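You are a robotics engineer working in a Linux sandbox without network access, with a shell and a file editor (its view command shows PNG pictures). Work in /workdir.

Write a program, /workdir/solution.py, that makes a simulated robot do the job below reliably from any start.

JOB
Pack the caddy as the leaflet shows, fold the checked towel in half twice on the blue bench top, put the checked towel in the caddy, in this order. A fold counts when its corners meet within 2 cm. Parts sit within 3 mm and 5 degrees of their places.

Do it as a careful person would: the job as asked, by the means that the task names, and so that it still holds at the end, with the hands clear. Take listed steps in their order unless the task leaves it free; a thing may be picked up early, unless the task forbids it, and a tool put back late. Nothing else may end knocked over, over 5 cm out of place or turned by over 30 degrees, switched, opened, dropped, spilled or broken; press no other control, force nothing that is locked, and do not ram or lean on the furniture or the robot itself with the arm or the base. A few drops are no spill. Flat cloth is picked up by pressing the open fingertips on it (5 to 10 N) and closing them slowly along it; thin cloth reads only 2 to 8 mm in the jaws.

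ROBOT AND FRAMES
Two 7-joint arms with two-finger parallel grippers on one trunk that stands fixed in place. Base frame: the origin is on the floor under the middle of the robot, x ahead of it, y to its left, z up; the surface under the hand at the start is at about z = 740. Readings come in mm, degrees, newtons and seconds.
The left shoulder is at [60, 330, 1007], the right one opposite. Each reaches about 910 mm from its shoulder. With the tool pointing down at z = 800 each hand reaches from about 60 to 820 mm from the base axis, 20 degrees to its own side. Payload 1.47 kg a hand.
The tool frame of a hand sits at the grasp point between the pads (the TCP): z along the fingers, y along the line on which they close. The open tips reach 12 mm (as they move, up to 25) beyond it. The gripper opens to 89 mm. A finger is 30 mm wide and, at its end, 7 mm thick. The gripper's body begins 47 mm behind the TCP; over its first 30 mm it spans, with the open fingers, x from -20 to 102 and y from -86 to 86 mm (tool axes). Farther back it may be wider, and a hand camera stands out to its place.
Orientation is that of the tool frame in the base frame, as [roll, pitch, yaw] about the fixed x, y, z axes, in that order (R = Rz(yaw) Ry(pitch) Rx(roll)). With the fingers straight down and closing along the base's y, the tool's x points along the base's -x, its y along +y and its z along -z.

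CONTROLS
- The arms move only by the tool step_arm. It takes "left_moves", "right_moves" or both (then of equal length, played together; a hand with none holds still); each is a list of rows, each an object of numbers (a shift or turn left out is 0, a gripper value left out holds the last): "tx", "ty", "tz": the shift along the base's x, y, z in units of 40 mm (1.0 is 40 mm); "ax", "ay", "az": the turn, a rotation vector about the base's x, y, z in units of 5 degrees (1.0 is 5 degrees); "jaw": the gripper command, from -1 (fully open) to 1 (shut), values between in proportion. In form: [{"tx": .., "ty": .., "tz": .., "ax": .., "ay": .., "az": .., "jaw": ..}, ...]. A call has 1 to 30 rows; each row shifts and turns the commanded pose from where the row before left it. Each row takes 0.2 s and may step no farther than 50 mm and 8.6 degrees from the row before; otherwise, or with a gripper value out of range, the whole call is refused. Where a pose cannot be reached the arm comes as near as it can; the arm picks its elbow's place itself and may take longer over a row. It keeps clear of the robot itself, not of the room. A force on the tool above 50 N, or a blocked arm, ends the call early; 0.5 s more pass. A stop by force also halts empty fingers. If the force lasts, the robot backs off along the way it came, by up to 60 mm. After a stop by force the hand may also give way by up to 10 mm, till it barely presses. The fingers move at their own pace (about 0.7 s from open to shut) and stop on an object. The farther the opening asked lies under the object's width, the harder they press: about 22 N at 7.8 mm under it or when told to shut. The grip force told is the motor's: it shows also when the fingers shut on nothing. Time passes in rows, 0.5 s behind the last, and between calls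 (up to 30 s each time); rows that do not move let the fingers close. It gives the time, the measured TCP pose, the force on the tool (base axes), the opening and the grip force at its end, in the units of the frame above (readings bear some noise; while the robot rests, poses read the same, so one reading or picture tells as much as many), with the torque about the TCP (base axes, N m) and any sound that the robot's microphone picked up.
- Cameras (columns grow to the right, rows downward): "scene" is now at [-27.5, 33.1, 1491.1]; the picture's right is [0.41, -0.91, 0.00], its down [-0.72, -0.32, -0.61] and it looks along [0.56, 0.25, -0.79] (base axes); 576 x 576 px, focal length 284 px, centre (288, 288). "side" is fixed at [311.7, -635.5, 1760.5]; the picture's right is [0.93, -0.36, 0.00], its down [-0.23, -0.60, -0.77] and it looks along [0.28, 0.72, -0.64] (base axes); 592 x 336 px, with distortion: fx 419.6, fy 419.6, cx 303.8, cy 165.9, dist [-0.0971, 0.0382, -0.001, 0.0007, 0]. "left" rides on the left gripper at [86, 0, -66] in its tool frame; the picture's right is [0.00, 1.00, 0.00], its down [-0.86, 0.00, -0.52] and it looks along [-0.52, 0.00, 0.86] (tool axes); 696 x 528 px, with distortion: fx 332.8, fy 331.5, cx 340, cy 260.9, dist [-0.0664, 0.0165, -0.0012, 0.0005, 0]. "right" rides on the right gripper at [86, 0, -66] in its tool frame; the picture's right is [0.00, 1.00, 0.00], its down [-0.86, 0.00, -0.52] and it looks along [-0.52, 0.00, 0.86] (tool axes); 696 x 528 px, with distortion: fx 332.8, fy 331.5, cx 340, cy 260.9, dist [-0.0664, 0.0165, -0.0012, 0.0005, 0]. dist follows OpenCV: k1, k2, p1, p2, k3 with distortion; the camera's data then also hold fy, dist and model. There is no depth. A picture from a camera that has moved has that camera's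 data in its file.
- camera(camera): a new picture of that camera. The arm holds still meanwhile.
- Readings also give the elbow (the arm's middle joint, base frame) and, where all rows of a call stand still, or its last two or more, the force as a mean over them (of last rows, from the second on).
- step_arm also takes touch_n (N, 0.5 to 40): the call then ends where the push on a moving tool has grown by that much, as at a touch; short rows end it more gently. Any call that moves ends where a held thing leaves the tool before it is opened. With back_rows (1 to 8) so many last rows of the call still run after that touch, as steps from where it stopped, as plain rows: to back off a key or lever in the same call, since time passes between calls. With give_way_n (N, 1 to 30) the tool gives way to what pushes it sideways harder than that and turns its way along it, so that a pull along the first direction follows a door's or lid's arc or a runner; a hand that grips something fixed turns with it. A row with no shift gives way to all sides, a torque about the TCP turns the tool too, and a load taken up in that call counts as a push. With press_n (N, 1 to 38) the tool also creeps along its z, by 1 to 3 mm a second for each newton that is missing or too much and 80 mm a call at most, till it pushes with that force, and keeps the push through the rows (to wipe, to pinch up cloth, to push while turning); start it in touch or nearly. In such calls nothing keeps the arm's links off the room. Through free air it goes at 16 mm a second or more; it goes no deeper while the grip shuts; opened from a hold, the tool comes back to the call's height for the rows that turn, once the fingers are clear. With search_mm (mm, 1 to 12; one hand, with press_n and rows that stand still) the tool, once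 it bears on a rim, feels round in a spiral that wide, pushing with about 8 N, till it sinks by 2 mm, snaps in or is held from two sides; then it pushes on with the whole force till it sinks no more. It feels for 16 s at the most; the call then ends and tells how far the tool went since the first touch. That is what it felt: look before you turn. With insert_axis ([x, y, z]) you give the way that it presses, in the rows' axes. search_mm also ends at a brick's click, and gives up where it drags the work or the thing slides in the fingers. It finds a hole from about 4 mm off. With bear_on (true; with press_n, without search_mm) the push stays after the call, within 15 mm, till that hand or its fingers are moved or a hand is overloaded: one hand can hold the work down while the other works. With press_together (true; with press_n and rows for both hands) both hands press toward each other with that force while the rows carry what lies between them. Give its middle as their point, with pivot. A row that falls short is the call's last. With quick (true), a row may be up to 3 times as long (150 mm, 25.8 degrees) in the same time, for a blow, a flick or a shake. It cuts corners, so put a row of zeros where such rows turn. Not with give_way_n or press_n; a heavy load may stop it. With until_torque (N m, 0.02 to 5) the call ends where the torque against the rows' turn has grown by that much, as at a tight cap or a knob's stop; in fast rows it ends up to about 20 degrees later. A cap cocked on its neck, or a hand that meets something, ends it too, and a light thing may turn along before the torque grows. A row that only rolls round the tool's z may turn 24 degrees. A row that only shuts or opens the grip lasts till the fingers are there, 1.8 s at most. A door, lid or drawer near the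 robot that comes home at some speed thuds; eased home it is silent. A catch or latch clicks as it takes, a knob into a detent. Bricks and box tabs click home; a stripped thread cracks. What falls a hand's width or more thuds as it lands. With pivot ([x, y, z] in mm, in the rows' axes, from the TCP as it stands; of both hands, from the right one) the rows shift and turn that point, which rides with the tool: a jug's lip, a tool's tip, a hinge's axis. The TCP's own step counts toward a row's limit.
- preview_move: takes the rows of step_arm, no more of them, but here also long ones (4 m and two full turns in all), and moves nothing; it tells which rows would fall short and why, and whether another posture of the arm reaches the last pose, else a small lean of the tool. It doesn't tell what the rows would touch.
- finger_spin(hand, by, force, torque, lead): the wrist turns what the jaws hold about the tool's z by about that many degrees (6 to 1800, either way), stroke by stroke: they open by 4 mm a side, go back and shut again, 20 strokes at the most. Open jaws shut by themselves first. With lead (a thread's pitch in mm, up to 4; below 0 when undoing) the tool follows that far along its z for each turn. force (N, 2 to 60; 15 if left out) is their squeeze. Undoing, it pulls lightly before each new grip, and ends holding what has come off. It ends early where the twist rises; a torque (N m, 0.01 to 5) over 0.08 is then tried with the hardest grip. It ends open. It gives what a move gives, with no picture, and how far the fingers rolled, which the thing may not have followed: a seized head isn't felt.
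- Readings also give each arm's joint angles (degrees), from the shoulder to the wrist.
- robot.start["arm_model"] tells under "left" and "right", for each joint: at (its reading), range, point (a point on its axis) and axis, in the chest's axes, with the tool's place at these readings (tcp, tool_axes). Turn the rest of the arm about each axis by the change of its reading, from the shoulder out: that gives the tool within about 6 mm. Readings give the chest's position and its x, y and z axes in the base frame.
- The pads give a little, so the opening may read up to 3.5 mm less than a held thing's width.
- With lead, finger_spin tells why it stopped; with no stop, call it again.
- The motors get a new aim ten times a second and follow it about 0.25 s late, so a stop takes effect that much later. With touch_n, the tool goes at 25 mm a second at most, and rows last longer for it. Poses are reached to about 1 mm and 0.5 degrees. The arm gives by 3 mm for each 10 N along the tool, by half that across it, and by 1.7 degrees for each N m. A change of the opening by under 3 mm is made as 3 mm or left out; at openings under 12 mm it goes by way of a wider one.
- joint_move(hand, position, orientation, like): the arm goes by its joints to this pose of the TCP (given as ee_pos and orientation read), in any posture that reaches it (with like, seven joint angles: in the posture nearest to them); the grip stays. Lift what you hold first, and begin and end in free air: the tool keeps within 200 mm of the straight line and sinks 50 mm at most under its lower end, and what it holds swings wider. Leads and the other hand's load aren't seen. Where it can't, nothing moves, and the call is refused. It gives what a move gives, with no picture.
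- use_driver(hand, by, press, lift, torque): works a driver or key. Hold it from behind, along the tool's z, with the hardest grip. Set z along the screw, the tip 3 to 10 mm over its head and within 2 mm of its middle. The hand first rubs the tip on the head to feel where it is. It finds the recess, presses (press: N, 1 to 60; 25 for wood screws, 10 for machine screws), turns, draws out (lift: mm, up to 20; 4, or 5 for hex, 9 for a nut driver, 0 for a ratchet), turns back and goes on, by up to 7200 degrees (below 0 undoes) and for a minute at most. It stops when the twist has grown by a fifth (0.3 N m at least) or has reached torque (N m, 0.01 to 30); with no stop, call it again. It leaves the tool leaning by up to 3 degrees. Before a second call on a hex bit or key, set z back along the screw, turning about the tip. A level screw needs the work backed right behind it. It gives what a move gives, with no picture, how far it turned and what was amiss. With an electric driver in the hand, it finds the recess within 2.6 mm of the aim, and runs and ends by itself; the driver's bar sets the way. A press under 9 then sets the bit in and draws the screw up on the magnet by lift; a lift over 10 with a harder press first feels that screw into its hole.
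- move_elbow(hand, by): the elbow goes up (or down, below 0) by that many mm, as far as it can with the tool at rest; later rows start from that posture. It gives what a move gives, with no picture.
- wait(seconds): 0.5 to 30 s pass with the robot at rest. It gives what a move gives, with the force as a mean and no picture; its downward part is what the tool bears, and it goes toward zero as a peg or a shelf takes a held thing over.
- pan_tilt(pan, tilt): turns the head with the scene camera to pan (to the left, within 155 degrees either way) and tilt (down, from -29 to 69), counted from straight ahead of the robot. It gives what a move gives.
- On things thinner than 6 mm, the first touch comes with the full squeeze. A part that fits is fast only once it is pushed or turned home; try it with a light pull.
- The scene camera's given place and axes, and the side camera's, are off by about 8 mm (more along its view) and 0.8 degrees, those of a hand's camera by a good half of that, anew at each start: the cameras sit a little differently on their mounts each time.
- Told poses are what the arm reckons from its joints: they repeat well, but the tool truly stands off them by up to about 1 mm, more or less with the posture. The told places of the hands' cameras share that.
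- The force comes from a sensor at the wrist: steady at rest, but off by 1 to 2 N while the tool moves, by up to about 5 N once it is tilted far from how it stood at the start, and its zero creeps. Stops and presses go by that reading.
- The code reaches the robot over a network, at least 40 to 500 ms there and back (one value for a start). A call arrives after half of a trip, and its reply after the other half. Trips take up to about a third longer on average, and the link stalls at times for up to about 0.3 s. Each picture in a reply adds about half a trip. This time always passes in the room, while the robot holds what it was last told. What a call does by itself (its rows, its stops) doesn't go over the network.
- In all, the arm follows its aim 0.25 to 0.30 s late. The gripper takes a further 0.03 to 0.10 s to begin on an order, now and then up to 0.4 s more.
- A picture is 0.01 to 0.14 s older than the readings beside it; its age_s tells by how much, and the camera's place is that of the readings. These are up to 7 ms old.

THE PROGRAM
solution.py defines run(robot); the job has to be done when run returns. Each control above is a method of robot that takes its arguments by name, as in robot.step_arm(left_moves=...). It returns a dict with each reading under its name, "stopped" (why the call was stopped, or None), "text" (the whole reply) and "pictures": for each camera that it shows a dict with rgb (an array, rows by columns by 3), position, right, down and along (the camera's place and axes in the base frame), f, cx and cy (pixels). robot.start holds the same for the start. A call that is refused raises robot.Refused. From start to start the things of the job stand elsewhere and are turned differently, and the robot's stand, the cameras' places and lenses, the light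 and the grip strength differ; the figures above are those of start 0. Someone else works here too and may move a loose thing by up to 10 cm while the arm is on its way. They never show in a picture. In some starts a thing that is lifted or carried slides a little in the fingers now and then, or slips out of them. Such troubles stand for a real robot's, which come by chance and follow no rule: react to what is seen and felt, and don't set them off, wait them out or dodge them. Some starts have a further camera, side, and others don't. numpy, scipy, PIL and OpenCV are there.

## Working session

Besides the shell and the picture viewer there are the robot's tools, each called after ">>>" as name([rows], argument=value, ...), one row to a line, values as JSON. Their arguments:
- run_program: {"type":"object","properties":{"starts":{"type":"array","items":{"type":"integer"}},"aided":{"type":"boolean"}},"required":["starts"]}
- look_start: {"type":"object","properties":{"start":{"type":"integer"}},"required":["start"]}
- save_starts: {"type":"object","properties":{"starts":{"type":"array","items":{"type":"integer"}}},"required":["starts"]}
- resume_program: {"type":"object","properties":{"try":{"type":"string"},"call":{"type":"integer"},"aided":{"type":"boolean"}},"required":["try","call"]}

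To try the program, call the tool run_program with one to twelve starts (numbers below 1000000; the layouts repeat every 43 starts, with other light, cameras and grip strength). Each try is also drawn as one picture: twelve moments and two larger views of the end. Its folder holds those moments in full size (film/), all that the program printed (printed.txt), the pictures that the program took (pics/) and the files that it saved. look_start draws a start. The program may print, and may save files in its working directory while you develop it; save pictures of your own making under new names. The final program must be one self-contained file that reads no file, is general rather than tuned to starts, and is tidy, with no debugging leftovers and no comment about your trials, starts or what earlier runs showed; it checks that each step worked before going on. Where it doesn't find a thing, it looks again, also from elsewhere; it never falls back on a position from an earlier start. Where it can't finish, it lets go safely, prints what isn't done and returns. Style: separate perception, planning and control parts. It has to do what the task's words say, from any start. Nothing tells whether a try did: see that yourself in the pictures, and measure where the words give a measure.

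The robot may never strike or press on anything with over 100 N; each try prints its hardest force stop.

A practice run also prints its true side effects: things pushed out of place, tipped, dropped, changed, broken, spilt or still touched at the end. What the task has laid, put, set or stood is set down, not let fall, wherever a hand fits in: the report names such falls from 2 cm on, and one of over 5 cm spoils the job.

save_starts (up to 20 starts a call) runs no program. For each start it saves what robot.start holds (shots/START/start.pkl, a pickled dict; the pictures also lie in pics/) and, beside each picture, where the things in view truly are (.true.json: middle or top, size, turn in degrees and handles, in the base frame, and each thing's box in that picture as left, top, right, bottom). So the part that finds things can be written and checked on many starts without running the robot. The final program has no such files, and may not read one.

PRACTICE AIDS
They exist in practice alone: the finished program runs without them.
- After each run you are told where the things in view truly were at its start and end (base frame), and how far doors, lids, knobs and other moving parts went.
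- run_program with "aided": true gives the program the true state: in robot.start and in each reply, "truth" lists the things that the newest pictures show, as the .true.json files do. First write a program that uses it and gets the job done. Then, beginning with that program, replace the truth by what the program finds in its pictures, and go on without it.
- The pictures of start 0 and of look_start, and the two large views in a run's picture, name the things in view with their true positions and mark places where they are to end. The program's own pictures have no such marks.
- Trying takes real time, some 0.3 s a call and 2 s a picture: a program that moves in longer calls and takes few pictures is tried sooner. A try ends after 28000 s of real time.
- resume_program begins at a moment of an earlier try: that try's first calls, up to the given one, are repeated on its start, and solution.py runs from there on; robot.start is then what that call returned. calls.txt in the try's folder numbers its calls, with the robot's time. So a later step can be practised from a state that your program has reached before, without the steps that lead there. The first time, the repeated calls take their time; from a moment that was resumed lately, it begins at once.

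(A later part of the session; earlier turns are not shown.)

```bash
cd /workdir; cat src/c_plan.py
```

```text
# ======================================================================================
# Planning
# ======================================================================================

def hand_points(opening):
    """Points on the fingers, the gripper, its camera and the wrist, in the tool frame."""
    outline = finger_outline(opening)
    along = np.concatenate([np.linspace(a, b, 5)[:-1] for a, b in zip(outline, outline[1:])])
    pad = [(15, opening / 2, tip_reach(opening) - back) for back in (0, 13, 26, 39)]
    fingers = [(across * x, side * y, z) for x, y, z in [*along, *pad] for across in (-1, -.5, 0, .5, 1) for side in (-1, 1)]
    wrist = [(*(heading(angle) * radius), z) for angle in range(0, 360, 24)
             for z, radius in ((-125, 42), (-150, 46), (-180, 48), (-210, 55), (-250, 65), (-300, 65))]
    return np.concatenate([fingers, wrist, box_points((-22, -50, -120), (22, 50, -47), 15),
                           box_points((-56, -20, -120), (-30, 20, -77), 14), box_points((20, -24, -112), (76, 24, -84), 19),
                           box_points((74, -46, -98), (112, 46, -57), 14)])


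@dataclass
class Scene:
    """What is known of the bench, and how much room there is over it."""
    corner: np.ndarray = None
    caddy: Frame = None
    leaflet: Frame = None
    towel: Cloth = None
    loose: dict = field(default_factory=dict)
    packed: list = field(default_factory=list)

    @property
    def parts(self):
        return [*self.loose.values(), *(seated(kind, self.caddy) for kind in self.packed)]

    def without(self, kind):
        return replace(self, loose={other: part for other, part in self.loose.items() if other != kind})

    def spots(self, spacing):
        """A grid over the bench, with the height of what a part would rest on."""
        grid = np.stack(np.meshgrid(*(np.arange(low, low + size, spacing) for low, size in zip(self.corner, BENCH_SIZE))), -1)
        spots = at_height(grid.reshape(-1, 2), 0.0)
        if self.towel:
            spots[np.all(np.abs(self.towel.frame.to_local(spots)) < self.towel.size / 2, 1), 2] = TOWEL_Z
        local = self.caddy.to_local(spots)
        inside = np.all(np.abs(local) < CADDY_HALF, 1)
        spots[inside, 2] = np.where(local[inside, 1] > BLOCK_FROM_Y, BLOCK_Z, FLOOR_Z)
        local = self.leaflet.to_local(spots)
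        return spots[(local[:, 0] < 0) | (np.abs(local[:, 1]) > LEAFLET_HALF_WIDTH)]

    def room(self, points):
        """The distance from each point to the nearest thing that stands on the bench, or to the walls behind it."""
        z = points[..., 2]
        gaps = [np.full(z.shape, 200.0)]

        def prism(outside, top):
            gaps.append(np.hypot(np.maximum(outside, 0), np.maximum(z - top, 0)))

        def beyond(local, middle, half):
            return np.linalg.norm(np.maximum(np.abs(local - middle) - half, 0), axis=-1)

        if self.corner is not None:
            gaps.append(np.min(self.corner + BENCH_SIZE + GAP_TO_WALLS - points[..., :2], -1).clip(0))
        for part in self.parts:
            if not part.lying:
                distance = np.linalg.norm(points[..., :2] - part.middle[:2], axis=-1)
                for bottom, top, lower, upper, _ in part.kind.sections:
                    prism(distance - max(lower, upper), part.foot[2] + max(bottom * part.axis[2], top * part.axis[2]))
            else:
                local = Frame(*part.middle[:2], bearing(part.axis)).to_local(points)
                prism(beyond(local, 0, (part.kind.height / 2, part.kind.radius)), part.points[:, 2].max())
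        if self.caddy:
            local = self.caddy.to_local(points)
            inside = np.min(np.array(TRAY_HALF) - np.abs(local - TRAY_MIDDLE), axis=-1)
            prism(np.maximum(beyond(local, 0, CADDY_HALF), inside), np.where(local[..., 1] < BLOCK_FROM_Y + 2, WALL_Z, BLOCK_Z))
            peg = next(kind.seat for kind in KINDS if kind.on_peg)
            prism(np.linalg.norm(local - peg, axis=-1) - PEG_RADIUS, PEG_Z)
        if self.leaflet:
            local = self.leaflet.to_local(points)
            front = np.clip(z, 0, LEAFLET_HEIGHT) * LEAFLET_LEAN / LEAFLET_HEIGHT
            outside = np.hypot(np.maximum(np.maximum(0.89 * (front - local[..., 0]), local[..., 0] - LEAFLET_DEPTH), 0),
                               np.maximum(np.abs(local[..., 1]) - LEAFLET_HALF_WIDTH, 0))
            prism(outside - 10, LEAFLET_HEIGHT + 10)
        if self.towel:
            prism(beyond(self.towel.frame.to_local(points), 0, self.towel.size / 2), 3)
        return np.min(gaps, 0)

    def clearance(self, poses, points, spare=0):
        """For each pose, the least room left round points of the tool frame; those within spare of the
        TCP's own plane may come 6 mm nearer. The wrist's joint hangs below a hand that is tilted far."""
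        placed = np.array([pose[:3] + points @ axes_of(pose).T for pose in poses])
        near = points[:, 2] > -spare
        room = self.room(placed)
        room = np.minimum(np.where(near & (room > 1.5), room + 6 * (placed[..., 2] > BLOCK_Z), room),
                          np.where(near, 200, placed[..., 2]))
        wrists = np.array([pose[:3] + axes_of(pose) @ WRIST_IN_HAND for pose in poses])
        wrist_room = np.minimum(self.room(wrists), wrists[:, 2]) - WRIST_RADIUS
        return np.minimum(room.min(1), np.where(np.array(poses)[:, 4] > 40, wrist_room, np.inf))


def nearby(spots, point, reach):
    return spots[np.linalg.norm(spots[:, :2] - point[:2], axis=1) < reach]


def reach_to_spare(hand, pose):
    """How much longer the arm is than the pose needs; below zero it is out of reach."""
    along = axes_of(pose)[:, 2]
    to_shoulder = SHOULDER[hand] - (pose[:3] + WRIST_IN_HAND[2] * along)
    axial = to_shoulder @ along
    stretch = np.hypot(axial, length(to_shoulder - axial * along) + WRIST_IN_HAND[0])
    return min(640 - stretch, stretch - 170)


def outward(hand, point):
    """The azimuth at which the wrist's last joint is in the middle of its range."""
    return bearing(np.asarray(point)[:2] - SHOULDER[hand][:2])


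def look_pose(target, azimuth, tilt, distance):
    """The pose from which the hand's camera sees the target a little above the picture's middle."""
    pose = pose_of(0, 0, 0, azimuth, tilt)
    pose[:3] = target - axes_of(pose) @ (CAMERA_IN_HAND + distance * np.array([-0.36, 0, 0.933]))
    return pose


def plan_looks(scene, point, turns, distance, tilts=21):
    """For each turn from the arm's own direction, the nearest pose in reach that looks down on the point."""
    poses = []
    for turn, tilt in np.broadcast(turns, tilts):
        choices = (look_pose(point, outward("left", point) + turn * share, tilt + more, distance)
                   for share in (1, 0.7, 0.4) for more in (0, 12, 24, 36))
        poses += islice((pose for pose in choices if reach_to_spare("left", pose) > 0
                         and scene.clearance([pose], hand_points(FULL_OPENING))[0] > 20), 1)
    return poses


def along_part(part, azimuth):
    """The nearest azimuth that has the fingers on both sides of a lying part."""
    return azimuth + (bearing(part.axis) - azimuth + 90) % 180 - 90 if part.lying else azimuth


def holding_pose(part, azimuth, tilt):
    """The pose that has the part between the pads, 12 mm from their tips. The fingers' lowest corner is at
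    a standing part's tip height, or under a lying part's axis."""
    kind, lean = part.kind, np.radians(tilt)
    corner = 12 * np.cos(lean) + 15 * abs(np.sin(lean))
    tips = max(3.5, kind.radius - 15) if part.lying else kind.tip_height
    pose = pose_of(*part.waist[:2], part.ground + tips + corner, along_part(part, azimuth), tilt)
    pose[:3] -= axes_of(pose)[:, 2] * (tip_reach(2 * kind.grip_radius) - 12)
    return pose


def pressing_pose(part, azimuth, tilt, roll):
    """The pose that has the fingertips, one radius apart, astride a lying part or on top of a standing one."""
    kind = part.kind
    height, short = (kind.radius, 0.87 * kind.grip_radius) if part.lying else (kind.height, 0)
    pose = pose_of(*part.waist[:2], part.ground + height + 15 * abs(np.sin(np.radians(tilt))), along_part(part, azimuth), tilt, roll)
    pose[:3] -= axes_of(pose)[:, 2] * (tip_reach(kind.grip_radius) + short)
    return pose


def resting_pose(part, grasp, spot, azimuth, lean=0):
    """The pose, at this azimuth, that rests the part which is held at grasp on a spot, leaning toward the azimuth:
    by 0 it stands, by 90 either way it lies and by 180 it is upside down."""
    in_hand = part.axis @ axes_of(grasp)
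    pose = pose_of(0, 0, 0, azimuth, wrap(np.degrees(np.arctan2(in_hand[0], -in_hand[2])) - lean))
    turned = part.carried(grasp, pose)
    pose[:3] = spot - at_height(turned.middle, turned.ground)
    return pose


def approach_opening(kind):
    return 2 * kind.grip_radius + 18


def release_opening(kind):
    return 2 * kind.grip_radius + 9


def headroom(part):
    """How far the hand rises from a grasp to be well clear of the part."""
    return 2 * part.kind.radius + 30 if part.lying else part.kind.height - part.kind.tip_height + 22


def rank_poses(scene, poses, opening, rise, margin=4):
    """The left hand's poses that are in reach, also rise higher, and clear of the scene, as (score, pose), best first."""
    poses = [pose for pose in poses if abs(pose[3] - outward("left", pose)) < 160
             and min(reach_to_spare("left", pose), reach_to_spare("left", shifted(pose, z=rise))) > 0]
    if not poses:
        return []
    room = scene.clearance(poses, hand_points(opening), spare=1)
    scored = [(min(gap, 16) - 0.02 * abs(pose[3] - outward("left", pose)) + 0.05 * min(reach_to_spare("left", pose), 60)
               - max(0.1 * pose[4], -0.4 * pose[4]), pose) for gap, pose in zip(room, poses) if gap > margin]
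    return sorted(scored, key=lambda item: -item[0])


def azimuths(point, step=10):
    return outward("left", point) + np.arange(-140, 141, step)


def azimuths_at(part):
    return outward("left", part.middle) + np.array([-180, 0, 180]) if part.lying else azimuths(part.foot)


def rank_grasps(scene, part, tilt):
    others = scene.without(part.kind)
    if part.lying or part.ground > 0:
        others = replace(others, towel=None)
    return rank_poses(others, [holding_pose(part, azimuth, tilt) for azimuth in azimuths_at(part)], approach_opening(part.kind), 90)


@dataclass(frozen=True)
class Transfer:
    """A way to move a part: it is grasped, and rested on a spot as resting_pose has it."""
    score: float
    part: Part
    grasp: np.ndarray
    spot: np.ndarray
    azimuth: float
    lean: float


def plan_transfers(scene, part, spots, leans=(0,)):
    """The ways to rest a part on one of the spots, best first. One that is laid down points along the arm."""
    plans = []
    for tilt, lean in product((0, 15, 30, 42, 52, 60, 68, -15, -25), leans):
        for (score, grasp), spot in product(rank_grasps(scene, part, tilt)[:2], spots):
            choices = outward("left", spot) + np.arange(-30, 31, 15) if abs(lean) == 90 else azimuths(spot)
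            if -45 < resting_pose(part, grasp, spot, 0, lean)[4] < 80:
                poses = [resting_pose(part, grasp, spot, azimuth, lean) for azimuth in choices]
                plans += [Transfer(score + more, part, grasp, spot, release[3], lean) for more, release
                          in rank_poses(scene.without(part.kind), poses, release_opening(part.kind), 110)[:2]]
    return sorted(plans, key=lambda plan: -plan.score)


@dataclass(frozen=True)
class Drag:
    """A way to move a part that cannot be grasped: it is pressed on and dragged by shift."""
    score: float
    part: Part
    press: np.ndarray
    shift: np.ndarray


def plan_drags(scene, part):
    """The ways to drag a part to where it can be grasped, best first."""
    others = replace(scene.without(part.kind), towel=None)
    rolls = (0, -14, 14, -28, 28) if part.lying else (0,)
    presses = [pressing_pose(part, *angles) for angles in product(azimuths_at(part), (0, 20, 40, -20), rolls)]
    presses = sorted(rank_poses(others, presses, part.kind.grip_radius, 50, 2), key=lambda item: 0.2 * abs(item[1][5]) - item[0])
    body, shares = part.points[part.points[:, 2] > part.ground + 4], np.linspace(0, 1, 9)
    plans = []
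    for spot in nearby(scene.spots(16), part.middle, 110):
        shift = at_height(spot - part.middle, 0)
        touching = np.sum(others.room(body + shares[:, None, None] * shift) < 2, 1)
        if abs(spot[2] - part.ground) > 3 or np.any(spot[:2] < scene.corner + 50) or touching.max() > touching[0] or touching[-1]:
            continue
        ways = (press for _, press in presses[:6] if reach_to_spare("left", shifted(press, *shift)) > 0
                and others.clearance([shifted(press, *shift * share) for share in shares], hand_points(part.kind.grip_radius)).min() > 1)
        for press in islice(ways, 1):
            grasps = [score for tilt in (0, 30) for score, _ in rank_grasps(scene, replace(part, foot=part.foot + shift), tilt)]
            if grasps:
                plans.append(Drag(max(grasps) - 0.06 * length(shift) - 8 * (spot[2] == TOWEL_Z), part, press, shift))
    return sorted(plans, key=lambda plan: -plan.score)


def plan_setting_aside(scene, part, grasp):
    """The pose that rests the part which is held at grasp on a free spot, upright if that can be."""
    for lean in (0, 90, -90):
        poses = [resting_pose(part, grasp, spot, azimuth, lean) for spot in free_spots(scene) for azimuth in azimuths(spot, 20)]
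        for _, pose in rank_poses(scene, [pose for pose in poses if -45 < pose[4] < 80], release_opening(part.kind), 110):
            return pose
    raise Trouble("there is no free spot")


def free_spots(scene, count=3):
    """Roomy places within easy reach where a part can wait, well apart from each other."""
    spots = scene.spots(20)
    spots = spots[(spots[:, 2] < FLOOR_Z) & np.all(spots[:, :2] > scene.corner + 70, 1)]
    scores = np.minimum(replace(scene, towel=None).room(at_height(spots, 15)), 130) - 15 * (spots[:, 2] > 0)
    scores -= 0.4 * np.abs(np.linalg.norm(spots[:, :2] - SHOULDER["left"][:2], axis=1) - 470)
    if scene.towel:
        inside = np.min(scene.towel.size / 2 - np.abs(scene.towel.frame.to_local(spots)), 1)
        scores[(inside > -40) & (inside < 70)] = -np.inf
    chosen = []
    for _ in range(count):
        chosen.append(spots[np.argmax(scores)])
        scores[np.linalg.norm(spots - chosen[-1], axis=1) < 90] = -np.inf
    return chosen


def plan_packing(scene, kind):
    """The ways to make the next move toward packing a kind: its part into its seat; or else to a free spot,
    as near to upright as can be; or else a neighbour out of its way; or else a drag into the open."""
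    part = scene.loose[kind]
    plans = plan_transfers(scene, part, [seated(kind, scene.caddy).foot])
    for leans in ((0,), (90, -90), (180,)):
        plans = plans or plan_transfers(scene, part, free_spots(scene), leans)
    for other in sorted(scene.without(kind).loose.values(), key=lambda other: length(other.middle - part.middle)):
        if not plans and any(rank_grasps(scene.without(other.kind), part, tilt) for tilt in (0, 30, 52)):
            plans = plan_transfers(scene, other, free_spots(scene), (0, 90, -90, 180) if other.lean > 45 else (0,))
    return plans or plan_drags(scene, part)


def plan_route(scene, hand, start, goal, points, lowest, margin=18):
    """Poses that lead up from start, across and down to goal, with the points of the tool frame at
    least at the height lowest and clear of the scene while they cross."""
    def floor(pose):
        return lowest - (points @ axes_of(pose)[2]).min()

    def raised(pose, z):
        """The pose as near to that height as is in reach."""
        steps = [shifted(pose, z=rise) for rise in np.linspace(max(z - pose[2], 0), 0, 12)]
        return next((step for step in steps if reach_to_spare(hand, step) > 0), pose)

    def drawn_in(pose, pull):
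        return shifted(pose, *-heading(outward(hand, pose)) * np.clip(length(pose[:2] - SHOULDER[hand][:2]) - 340, 0, pull))

    level = max(floor(start + (goal - start) * share) for share in np.linspace(0, 1, 5))
    routes = []
    for extra, pull in product((0, 30, 60, 100, 150, 200), (0, 70, 150, 230)):
        stations = (start, drawn_in(start, pull), drawn_in(goal, pull), goal)
        routes.append((extra + 0.7 * pull, [raised(pose, level + extra) for pose in stations]))
    best_cost, best = np.inf, None
    for cost, crossing in sorted(routes, key=lambda route: route[0]):
        if cost >= best_cost:
            break
        poses = crossing[:1] + [pose for a, b in zip(crossing, crossing[1:]) for pose in between(a, b, 25, 12)]
        if min(reach_to_spare(hand, pose) for pose in poses) < -4:
            continue
        room = scene.clearance(poses, points).min()
        cost += 25 * max(margin - room, 0) + 5 * max(0, *(floor(pose) - pose[2] for pose in poses))
        if room > 4 and cost < best_cost:
            best_cost, best = cost, crossing
    if best is None:
        raise Trouble("there is no free way for the hand")
    return best + [goal]


def tips_at(point, z, azimuth, roll=0.0):
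    """The pose that has the shut fingertips at this place."""
    pose = pose_of(*point[:2], z, azimuth, 0, roll)
    pose[:3] -= axes_of(pose)[:, 2] * TIP_LENGTH
    return pose


def plan_first_fold(towel, corner):
    """Both hands pinch the towel's middle line near its ends and lift it, so that the halves hang side by side,
    and lay them down with the right end over the bench's edge. Gives the paths of both hands by stage."""
    left, right = towel.corners[2:].mean(0), towel.corners[:2].mean(0)
    half = length(left - right) / 2 - 25
    start = np.array([*(left + right) / 2, bearing(left - right) - 90])
    goal = np.array([max(corner[0] + 125, 359), corner[1] - OVERHANG + half + 29, 0])

    def paths(stations):
        return {hand: [tips_at(place[:2] + side * half * heading(place[2] + 90), z, place[2] - side * 90) for place, z in stations]
                for hand, side in SIDE.items()}

    def along(stations):
        return paths([(goal + (x, 0, 0), z) for x, z in stations])

    return {"approach": paths([(start, 100), (start, 14)]), "touch": paths([(start, -16)]), "peel": paths([(start, 30)]),
            "lift": paths([(place, 160) for place in np.linspace(start, goal + (60, 0, 0), 5)]),
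            "lay": along([(75, 135), (55, 105), (-35, 20), (-75, 8)]), "leave": along([(-115, 10), (-115, 150)])}


def plan_second_fold(strip, corner):
    """The right hand takes the strip's overhanging end and turns it over onto the other end. Gives its paths by stage."""
    right, left = strip.frame.to_base([(0, -strip.size[1] / 2), (0, strip.size[1] / 2)])
    start = np.array([right[0], corner[1] - 1.5])
    way = unit(left - right)
    goal = left - way * (start[1] - right[1] + 11)
    turns = np.linspace(0, np.pi, 25)[1:]

    def roll_in_reach(point, rolls):
        return next((roll for roll in rolls if reach_to_spare("right", tips_at(point, 12, 0, roll)) > 8), rolls[-1])

    last_roll = roll_in_reach(goal, range(-12, 7, 2))
    return {"approach": [tips_at(start - (0, 56), 60, 0, 60), tips_at(start - (0, 46), 10, 0, 60)], "grasp": [tips_at(start, 0, 0, 60)],
            "fold": [tips_at(start + (goal - start) * (1 - np.cos(turn)) / 2, 85 * np.sin(turn) + 12 * turn / np.pi, 0,
                             60 + (last_roll - 60) * turn / np.pi) for turn in turns],
            "leave": [tips_at(goal + way * 35, 12, 0, roll_in_reach(goal + way * 35, range(-6, 19, 2))), tips_at(goal + way * 20, 100, 0, 8)]}


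def plan_packet_grasp(packet, corner):
    """The left hand takes the folded towel's loose end, which hangs over the bench's near edge, toward the side
    with the four corners, which keeps them together. Gives its paths by stage."""
    def path(stations):
        return [tips_at((corner[0] + x, packet.frame.y + TOWARD_CORNERS), z, -90, roll) for x, z, roll in stations]

    return {"approach": path([(64, 150, 0), (0, 90, 36), (-16, 50, 45), (-16, 3, 48)]), "grasp": path([(-1, 0, 54)]),
            "lift": path([(9, 40, 45), (64, 130, 22), (124, 215, 0)])}


def plan_packet_laying(scene, hanging):
    """The paths, by stage, that lay the hanging towel along the caddy's tray, the same side up as before."""
    middle, plans = scene.caddy.to_base(TRAY_MIDDLE), []
    ahead = outward("left", middle)
    for way in (scene.caddy.yaw, scene.caddy.yaw + 180):
        azimuth, lane = ahead + wrap(way + 90 - ahead), Frame(*middle, way)

        def path(stations):
            return [tips_at(lane.to_base((along, 4 - TOWARD_CORNERS)), FLOOR_Z + z, azimuth, roll) for along, z, roll in stations]

        curve = [(-98 + 164 * gone, 14 + (hanging - 14) * high, 5 + 10 * min(1, 1.5 * high))
                 for gone, high in ((0, 1.05), (0.22, 0.9), (0.47, 0.7), (0.73, 0.42), (0.88, 0.2), (1, 0))]
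        plan = {"hover": path([(-98, hanging + 45, 15)]), "lay": path(curve), "leave": path([(88, 16, 0), (92, 36, 0), (92, 110, 0)])}
        poses = sum(plan.values(), [])
        spare = min(reach_to_spare("left", pose) for pose in poses)
        room = scene.clearance(poses, hand_points(30), spare=1).min()
        if spare > 0 and abs(azimuth - ahead) < 150:
            plans.append((min(spare, 30) + 4 * min(room, 12) - 0.1 * abs(azimuth - ahead) - 8 * np.cos(np.radians(way - ahead)), plan))
    if not plans:
        raise Trouble("the tray is out of reach")
    return max(plans, key=lambda plan: plan[0])[1]
```

```bash
cd /workdir; cat src/d_ctrl.py; sed -n 1,330p src/e_job.py
```

```text
# ======================================================================================
# Control
# ======================================================================================

EASY_POSTURE = [0.0, -10.0, 0.0, 105.0, 0.0, 90.0, 0.0]
WOUND, STUCK = 70, 130
GIVE_PER_NEWTON = 0.5


def jaw_command(opening):
    return float(np.clip(1 - 2 * opening / FULL_OPENING, -1, 1))


def row_from(start, goal):
    turn = Rotation.from_matrix(axes_of(goal) @ axes_of(start).T).as_rotvec(degrees=True)
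    return dict(zip(("tx", "ty", "tz", "ax", "ay", "az"), map(float, [*(goal - start)[:3] / 40, *turn / 5])))


def pause(rows):
    return [{"tx": 0.0}] * rows


class Hands:
    """The two arms, moved by poses."""

    def __init__(self, robot):
        self.robot = robot
        self.level = USUAL_BENCH_HEIGHT
        self.state = robot.wait(seconds=0.5)

    def pose(self, hand):
        position = self.state[f"{hand}_ee_pos"] - UP * self.level
        roll, pitch, yaw = self.state[f"{hand}_orientation"]
        wound = outward(hand, position) + SIDE[hand] * self.state[f"{hand}_joint angles"][6]
        return pose_of(*position, wound + wrap(yaw - wound), -pitch, wrap(roll - 180))

    def opening(self, hand):
        return self.state[f"{hand}_grip_width"]

    def picture(self, hand):
        return self.robot.camera(camera=hand)["pictures"][hand]

    def rows(self, paths, step, turn):
        """Rows that lead each hand through its poses, all hands in time with each other."""
        rows = {hand: [] for hand in paths}
        current = {hand: self.pose(hand) for hand in paths}
        for goals in zip(*paths.values()):
            count = max(len(between(current[hand], goal, step, turn)) for hand, goal in zip(paths, goals))
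            for hand, goal in zip(paths, goals):
                poses = np.linspace(current[hand], goal, count + 1)
                if length(goal - current[hand]) > 0.05 or len(paths) > 1:
                    rows[hand] += [row_from(a, b) for a, b in zip(poses, poses[1:])]
                current[hand] = goal
        return {hand: hand_rows or pause(1) for hand, hand_rows in rows.items()}

    def play(self, rows, **options):
        """Plays rows of any number. Tells why they were stopped, if they were."""
        for first in range(0, len(next(iter(rows.values()))), 30):
            try:
                self.state = self.robot.step_arm(**{f"{hand}_moves": rows[hand][first:first + 30] for hand in rows}, **options)
            except self.robot.Refused as refusal:
                raise Trouble(str(refusal)) from refusal
            if self.state["stopped"]:
                break
        return self.state["stopped"]

    def move_both(self, paths, step=40, turn=8, opening=None, settle=0, slack=1):
        """Moves through free air, and checks the arrival."""
        rows = {hand: hand_rows + pause(settle) for hand, hand_rows in self.rows(paths, step, turn).items()}
        if opening is not None:
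            rows = {hand: [dict(row, jaw=jaw_command(opening)) for row in hand_rows] for hand, hand_rows in rows.items()}
        stopped = self.play(rows)
        if stopped:
            raise Trouble(stopped)
        for hand, path in paths.items():
            if not self.is_at(hand, path[-1], slack):
                raise Trouble(f"the {hand} hand did not get to its pose")

    def is_at(self, hand, pose, slack=1):
        miss = self.pose(hand) - pose
        return length(miss[:3]) < 9 * slack and length(wrap(miss[3:])) < 5 * slack

    def move(self, hand, *path, **options):
        self.move_both({hand: path}, **options)

    def feel(self, hand, goal, force, step=5):
        """Moves slowly toward goal. Tells whether the hand touched something on the way."""
        return bool(self.play(self.rows({hand: [goal]}, step, 4), touch_n=force))

    def grip(self, hands, openings, **options):
        """Takes the jaws through the openings, one a row."""
        self.play({hand: [{"jaw": jaw_command(opening)} for opening in openings] for hand in hands}, **options)

    def shut(self, hands, start, end, step, **options):
        """Closes the jaws slowly from one opening to another, and then grips."""
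        self.grip(hands, [*np.arange(start, end, -step), 0, 0, 0, 0], **options)

    def holds(self, hand):
        return self.state[f"{hand}_gripper_force"] > 4 and self.opening(hand) > 1

    def push_home(self, hand, radius):
        """Presses down and feels round for a hole, and then backs away from the side load that is left."""
        before = np.array(self.state[f"{hand}_contact_force"])
        self.play({hand: pause(3)}, press_n=10, search_mm=radius, insert_axis=[0, 0, -1])
        load = np.clip(self.state[f"{hand}_contact_force"] - before, -14, 14)
        self.play({hand: [row_from(np.zeros(6), pose_of(*load[:2] * GIVE_PER_NEWTON, 0))] + pause(1)})

    def slide(self, hand, change, force):
        """Keeps pressing with the fingertips while the pose changes."""
        start = self.pose(hand)
        poses = [start, *between(start, start + change, 12, 5)]
        self.play({hand: pause(3) + [row_from(a, b) for a, b in zip(poses, poses[1:])] + pause(2)}, press_n=force)

    def put_down(self, hand):
        """Lowers what the hand holds till it rests, lets it go and rises."""
        if self.holds(hand):
            pose = self.pose(hand)
            self.feel(hand, pose_of(*pose[:2], TIP_LENGTH + 3, *pose[3:]), 3)
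        self.grip([hand], [min(self.opening(hand) + 20, FULL_OPENING)] * 3)
        pose = self.pose(hand)
        rise = max(170 - pose[2], 0)
        inward = -heading(outward(hand, pose)) * max(-reach_to_spare(hand, shifted(pose, z=rise)), 0)
        self.play(self.rows({hand: [shifted(pose, z=rise / 2), shifted(pose, *inward, rise)]}, 20, 8))

    def winding(self, hand):
        """How far the joints that turn along the arm have drifted from the middle of their ranges."""
        angles = self.state[f"{hand}_joint angles"]
        return max(abs(angles[0]) - 30, abs(angles[2]), abs(angles[4]) - 30)

    def tool_at(self, hand, angles):
        """The tool's position and orientation, as the robot reads them, at these joint angles."""
        model, chest = self.robot.start["arm_model"][hand], np.array(self.state["chest axes"]).T
        position, axes = np.array(model["tcp"]), np.array(model["tool_axes"]).T
        for change, point, axis in list(zip(angles - model["at"], model["point"], model["axis"]))[::-1]:
            turn = Rotation.from_rotvec(change * np.array(axis), degrees=True).as_matrix()
            position, axes = point + turn @ (position - point), turn @ axes
        return self.state["chest position"] + chest @ position, Rotation.from_matrix(chest @ axes).as_euler("xyz", degrees=True)

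    def swing(self, hand, position, orientation, like):
        """Moves by the joints. Tells whether that could be done."""
        try:
            self.state = self.robot.joint_move(hand=hand, position=list(map(float, position)),
                                               orientation=list(map(float, orientation)), like=list(map(float, like)))
        except self.robot.Refused:
            return False
        return True

    def unwind(self, hand):
        """Takes the arm to its easy posture: at once, or else by stages that turn a flipped wrist back.
        The hand has to be far from everything."""
        rest = self.state[f"{hand}_ee_pos"], self.state[f"{hand}_orientation"]
        if self.swing(hand, *rest, EASY_POSTURE):
            return
        start = np.array(self.state[f"{hand}_joint angles"])
        stages = [start] + [np.array([0, -25, 0, 120, twist * start[4], bend, twist * start[6]])
                            for twist, bend in ((1, 0.4 * start[5]), (1, 35), (0, 40))]
        for stage, following in zip(stages, stages[1:]):
            for angles in ((stage + following) / 2, following):
                self.swing(hand, *self.tool_at(hand, angles), angles)
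        self.swing(hand, *rest, EASY_POSTURE)
# ======================================================================================
# The job: keeping the scene up to date
# ======================================================================================

LEFT_REST, RIGHT_REST = pose_of(400, 330, 330), pose_of(330, -480, 300, -20)
OVERVIEW = (pose_of(400, 620, 345, 25, 36), pose_of(450, 300, 325, 0, 40), pose_of(430, 20, 325, -15, 36),
            pose_of(350, 170, 300, -10, 15))
OTHER_OVERVIEW = (pose_of(420, 60, 260, -70, 20), pose_of(600, 60, 240, -20, 42), pose_of(600, 300, 330, 10, 42),
                  pose_of(400, 400, 270, 70, 15), pose_of(370, 720, 330, 60, 25))
SURE, LIKELY = 0.72, 0.5


class Lookout:
    """Carries the left hand's camera round and keeps the scene up to date with what it sees."""

    def __init__(self, hands):
        self.hands, self.scene = hands, Scene()
        self.mount, self.gains = None, np.ones(3)

    def look(self, hand="left"):
        hands, mount = self.hands, self.mount if hand == "left" else None
        return View(hands.picture(hand), hands.pose(hand), hands.opening(hand), hands.level, mount, self.gains)

    def travel(self, goal, points, lowest, **options):
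        """Takes the left hand over everything to goal, by way of its rest if the arm has to unwind."""
        hands = self.hands

        def follow_route(goal, slack):
            hands.move("left", *plan_route(self.scene, "left", hands.pose("left"), goal, points, lowest), slack=slack, **options)

        if hands.winding("left") < WOUND:
            follow_route(goal, np.inf)
            if hands.is_at("left", goal) and hands.winding("left") < STUCK:
                return
        follow_route(LEFT_REST, 9)
        hands.unwind("left")
        follow_route(goal, 1)

    def go(self, goal, opening):
        """Travels with the empty hand."""
        self.travel(goal, hand_points(opening), 125, opening=opening)

    def look_from(self, poses):
        """Pictures from those of the poses that the hand gets to."""
        views = []
        for pose in poses:
            try:
                self.go(pose, FULL_OPENING)
            except Trouble:
                continue
            views.append(self.look())
        if not views:
            raise Trouble("the camera could not be brought into place")
        return views

    def look_down_on(self, point, turns, distance, tilts=21):
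        """Pictures of a point from above, at about these turns from the arm's own direction."""
        return self.look_from(plan_looks(self.scene, point, turns, distance, tilts))

    def survey(self):
        """Finds the things of the job, and the camera's place on the hand."""
        scene, views = self.scene, []
        for poses in (OVERVIEW, OTHER_OVERVIEW, OVERVIEW):
            views += self.look_from(poses)
            self.gains[:] = white_balance(views[1:3] or views)
            try:
                self.calibrate(views)
            except Trouble as trouble:
                print(f"Looking again: {trouble}.")
                views = views if self.mount is None else []
                continue
            scene.corner = find_bench_corner(views)
            if scene.corner is not None:
                break
        else:
            raise Trouble("the bench and the caddy were not found")
        outline = find_towel(views, WORK_MIDDLE, 420, TOWEL_Z)
        scene.towel = None if outline is None else Cloth.around(outline, 0)
        self.find_parts(views, KINDS, scene.spots(4))

    def calibrate(self, views):
        """Finds the leaflet and the caddy, and then the camera's mount from several sides of the caddy."""
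        scene = self.scene
        score, scene.leaflet = find_leaflet(views)
        if score < 0.35:
            raise Trouble("the leaflet was not found")
        _, rough = outline_caddy(views, WORK_MIDDLE + (-100, 330), 300, range(0, 180, 3))
        nearest = min(views, key=lambda view: length(view.position[:2] - rough.origin))
        scene.caddy, _, mount, quality = max((fit_caddy([nearest], Scene(caddy=replace(rough, yaw=rough.yaw + turn)),
                                                        (20, 14, 10, 6, 4), np.zeros(6)) for turn in (0, 180)), key=lambda fit: fit[3])
        if quality < 0.5:
            raise Trouble("the caddy was not found")
        block = at_height(scene.caddy.to_base((0, 90)), BLOCK_Z)
        close = [nearest] + self.look_down_on(block, (95, 0, -95), 230, tilts=(0, 35, 0))
        for spans in ((20, 14, 10, 6), (6, 4, 3, 2)):
            scene.caddy, rise, mount, quality = fit_caddy(close, scene, spans, mount)
            for view in views + close:
                view.calibrate(mount)
        if quality < 0.6:
            raise Trouble("the pictures of the caddy do not agree")
        self.mount = mount
        if abs(rise) > 4:
            self.hands.level += rise
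            raise Trouble("the bench is at another height")

    def find_parts(self, views, kinds, spots, enough=SURE, least=LIKELY):
        """Looks for loose parts at the spots. The plain white one comes last, as labels look like it."""
        scene = self.scene
        for kind in sorted(kinds, key=lambda kind: kind.mark[0] == "white"):
            scene.loose.pop(kind, None)
            sights = sights_of(views, scene.parts)
            rating, part = search_part(sights, kind, spots, 1)
            if rating < enough:
                for stance, doubt in [(0, 0.0)] + [(-1, 0.08)] * kind.stands_on_head:
                    other_rating, other = search_part(sights, kind, spots, stance)
                    if other_rating - doubt > rating:
                        rating, part = other_rating, other
            if rating > least:
                scene.loose[kind] = part

    def search_for(self, kind, near=None):
        """Looks for a part that has gone missing: round a place, then all over the bench, then from elsewhere.
        Tells whether it was found."""
        rounds = [(OVERVIEW, np.inf), (OTHER_OVERVIEW, np.inf)]
        if near is not None:
            rounds.insert(0, (plan_looks(self.scene, at_height(near, 20), (35, -35), 300), 200))
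        for poses, reach in filter(lambda item: item[0], rounds):
            views = self.look_from(poses)
            self.follow_caddy(views)
            self.note_packed(views, [kind])
            if kind not in self.scene.packed:
                spots = self.scene.spots(4)
                self.find_parts(views, [kind], spots if reach == np.inf else nearby(spots, near, reach), enough=np.inf)
            if kind in self.scene.packed or kind in self.scene.loose:
                return True
        return False

    def follow_caddy(self, views, held=None):
        """Finds the caddy at or near its last place. Tells whether it did."""
        scene = replace(self.scene, loose={**self.scene.loose, **({held.kind: held} if held else {})})
        fits = [fit_caddy(views, scene, (10, 5, 3, 2))]
        if fits[0][3] < 0.7:
            _, rough = outline_caddy(views, scene.caddy.origin, 130, scene.caddy.yaw + np.arange(-45, 46, 3))
            fits.append(fit_caddy(views, replace(scene, caddy=rough), (16, 10, 5, 3, 2)))
        caddy, _, _, quality = max(fits, key=lambda fit: fit[3])
        found = quality > (0.36 if length(caddy.origin - scene.caddy.origin) < 8 else 0.45)
        if found:
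            self.scene.caddy = caddy
        return found

    def follow_parts(self, views):
        """Looks again for the loose parts that should show in the pictures and do not."""
        scene = self.scene
        for kind, part in list(scene.loose.items()):
            sights = sights_of(views, scene.without(kind).parts, part.middle)
            if share_in_sight(sights, part) > 0.7 and refine_part(sights, part)[0] < 0.4:
                self.find_parts(views, [kind], nearby(scene.spots(4), part.middle, 150), enough=np.inf, least=SURE)

    def note_packed(self, views, kinds):
        """Notes for each of the kinds whether it sits in its seat, rather than over it or elsewhere."""
        scene = self.scene
        for kind in kinds:
            part = seated(kind, scene.caddy)
            sights = sights_of(views, [other for other in scene.parts if other.kind != kind], part.middle)
            rating, found = refine_part(sights, part, BLOCK_Z)
            perched = refine_part(sights, Part(kind, part.foot + UP * (BLOCK_Z - FLOOR_Z)), BLOCK_Z)[0]
            sits = rating > max(0.4, perched - 0.03) and length(found.foot - part.foot) < 4.5
            scene.packed[:] = [other for other in scene.packed if other != kind]
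            if sits:
                scene.packed.append(kind)
                scene.loose.pop(kind, None)

    def measure_towel(self, near, yaw, z=4.0):
        """The rectangle round the towel, from pictures that show all of it; looks all over the bench if need be."""
        for _ in range(3):
            ahead = outward("left", near)
            views = self.look_down_on(at_height(near - 30 * heading(0), z), [np.clip(-ahead, -50, 50)], 400)
            outline = find_towel(views, near, 330, z)
            if outline is None:
                outline = find_towel(self.look_from(OVERVIEW), WORK_MIDDLE, 520, z)
                if outline is None:
                    break
            elif shows_all_round(views, outline, z):
                return Cloth.around(outline, yaw)
            else:
                near = Cloth.around(outline, yaw).frame.origin
                views += self.look_down_on(at_height(near, z), (-60, 60), 400)
                outline = find_towel(views, near, 330, z)
                if shows_all_round(views, outline, z):
                    return Cloth.around(outline, yaw)
            near = Cloth.around(outline, yaw).frame.origin
        raise Trouble("the towel is not to be seen as a whole")


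# ======================================================================================
# The job: packing
# ======================================================================================

class Packer:
    """Brings the parts into their seats with the left hand. The held part is as it was with the hand at grasp."""

    def __init__(self, hands, lookout):
        self.hands, self.lookout, self.scene = hands, lookout, lookout.scene
        self.last_seen = {}
        self.part = self.grasp = None

    def pack_all(self):
        """Packs the parts in the leaflet's order, and then checks them all together."""
        for _ in range(2):
            for kind in KINDS:
                self.pack(kind)
            views = self.lookout.look_down_on(at_height(self.scene.caddy.to_base((0, 95)), BLOCK_Z), (35, -35), 300)
            self.lookout.follow_caddy(views)
            self.lookout.note_packed(views, KINDS)
            if len(self.scene.packed) == len(KINDS):
                return

    def pack(self, kind):
        failures = 0
        for _ in range(16):
            if kind in self.scene.packed or failures > 5:
                return
            try:
                if kind in self.scene.loose:
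                    self.last_seen[kind] = self.scene.loose[kind].middle
                    plans = plan_packing(self.scene, kind)
                    if not plans:
                        del self.scene.loose[kind]
                        raise Trouble("there is no way to move it")
                    plan = plans[failures // 2 * 3 % len(plans)]
                    (self.drag if isinstance(plan, Drag) else self.transfer)(plan)
                elif not self.lookout.search_for(kind, self.last_seen.pop(kind, None)):
                    print(f"The {kind.name} is nowhere to be seen.")
                    return
            except Trouble as trouble:
                print(f"Packing the {kind.name}: {trouble}.")
                failures += 1
                self.hands.put_down("left")

    def transfer(self, plan):
        """Moves a part, unless it turns out to be elsewhere than planned."""
        hands, lookout, kind = self.hands, self.lookout, plan.part.kind
        into_seat = length(plan.spot - seated(kind, self.scene.caddy).foot) < 1
        part = self.approach(plan.part, plan.grasp, approach_opening(kind))
        if part is None:
            return
        self.take(part, holding_pose(part, *plan.grasp[3:5]))
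        try:
            self.lift()
            if not into_seat:
                self.set_down(resting_pose(self.part, self.grasp, plan.spot, plan.azimuth, plan.lean))
            elif not self.seat(plan.azimuth):
                self.lift()
                self.set_down(plan_setting_aside(self.scene, self.part, self.grasp))
                raise Trouble("it did not go into its seat")
        finally:
            part = self.part.carried(self.grasp, hands.pose("left"))
            self.last_seen[kind] = part.middle
        hands.grip(["left"], [release_opening(kind)] * 3)
        hands.move("left", shifted(hands.pose("left"), z=headroom(part) + 10), step=20)
        views = [lookout.look()]
        if into_seat:
            lookout.follow_caddy(views, seated(kind, self.scene.caddy))
            lookout.note_packed(views, [kind])

    def drag(self, plan):
        """Presses on a part and drags it, unless it turns out to be elsewhere than planned."""
        hands, kind = self.hands, plan.part.kind
        part = self.approach(plan.part, plan.press, kind.grip_radius)
        if part is None:
            return
        press = pressing_pose(part, *plan.press[3:])
        del self.scene.loose[kind]
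        hands.move("left", shifted(press, z=15), step=15)
        if not hands.feel("left", shifted(press, z=-9), 1.5, step=2.5) or hands.pose("left")[2] > press[2] + 6:
            raise Trouble("the fingers did not come down on it")
        hands.slide("left", pose_of(*plan.shift), 3)
        hands.move("left", shifted(hands.pose("left"), z=45), step=10)
        self.last_seen[kind] = part.middle + plan.shift

    def approach(self, part, pose, opening):
        """Hovers over the part and looks at it closely. Gives the part, if it is where it was thought to be."""
        scene, lookout, kind = self.scene, self.lookout, part.kind
        lookout.go(shifted(pose, z=headroom(part)), opening)
        views = [lookout.look()]
        before = dict(scene.loose)
        lookout.follow_parts(views)
        rating, found = refine_part(sights_of(views, scene.without(kind).parts, part.middle), scene.loose.get(kind, part))
        self.last_seen[kind] = part.middle
        if rating < 0.4:
            scene.loose.pop(kind, None)
            return None
        scene.loose[kind] = found
        unchanged = all(length(other.foot - before[other.kind].foot) < 9 for other in scene.loose.values())
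        return found if unchanged and found.lying == part.lying else None

    def take(self, part, grasp):
        """Goes down round the part and grasps it, which centres it between the pads."""
        hands, kind = self.hands, part.kind
        del self.scene.loose[kind]
        hands.move("left", shifted(grasp, z=headroom(part) - 8), step=15)
        if hands.feel("left", grasp, 6) and hands.pose("left")[2] > grasp[2] + 4:
            raise Trouble("the fingers met something on their way down")
        hands.shut(["left"], approach_opening(kind) - 5, 2 * kind.grip_radius - 5, 5)
        if not -7 < hands.opening("left") - 2 * kind.grip_radius < 4:
            raise Trouble("the fingers did not close on it")
        self.grasp = hands.pose("left")
        closing = axes_of(self.grasp)[:, 1]
        self.part = Part(kind, part.foot + closing * ((self.grasp[:3] - part.foot) @ closing), part.axis)

    def look_at_part(self):
        """Checks that the part is still held, and notes where it sits in the fingers. Gives the picture."""
        if not self.hands.holds("left"):
            raise Trouble("it slipped out")
        view = self.lookout.look()
        self.part, self.grasp = find_held_part(view, self.part.carried(self.grasp, view.pose)), view.pose
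        return view

    def lift(self):
        """Raises the held part so far that it cannot reach down to where it stood, however it slides."""
        self.hands.move("left", shifted(self.hands.pose("left"), z=headroom(self.part) - 16), step=30)
        self.look_at_part()

    def carry(self, goal):
        """Takes the held part to the pose goal, low but with room for it to slide down in the fingers."""
        hands, part = self.hands, self.part
        body = np.concatenate([part.points, part.points - UP * 12])
        points = np.concatenate([hand_points(hands.opening("left")), (body - self.grasp[:3]) @ axes_of(self.grasp)])
        self.lookout.travel(goal, points, 18, step=30)
```

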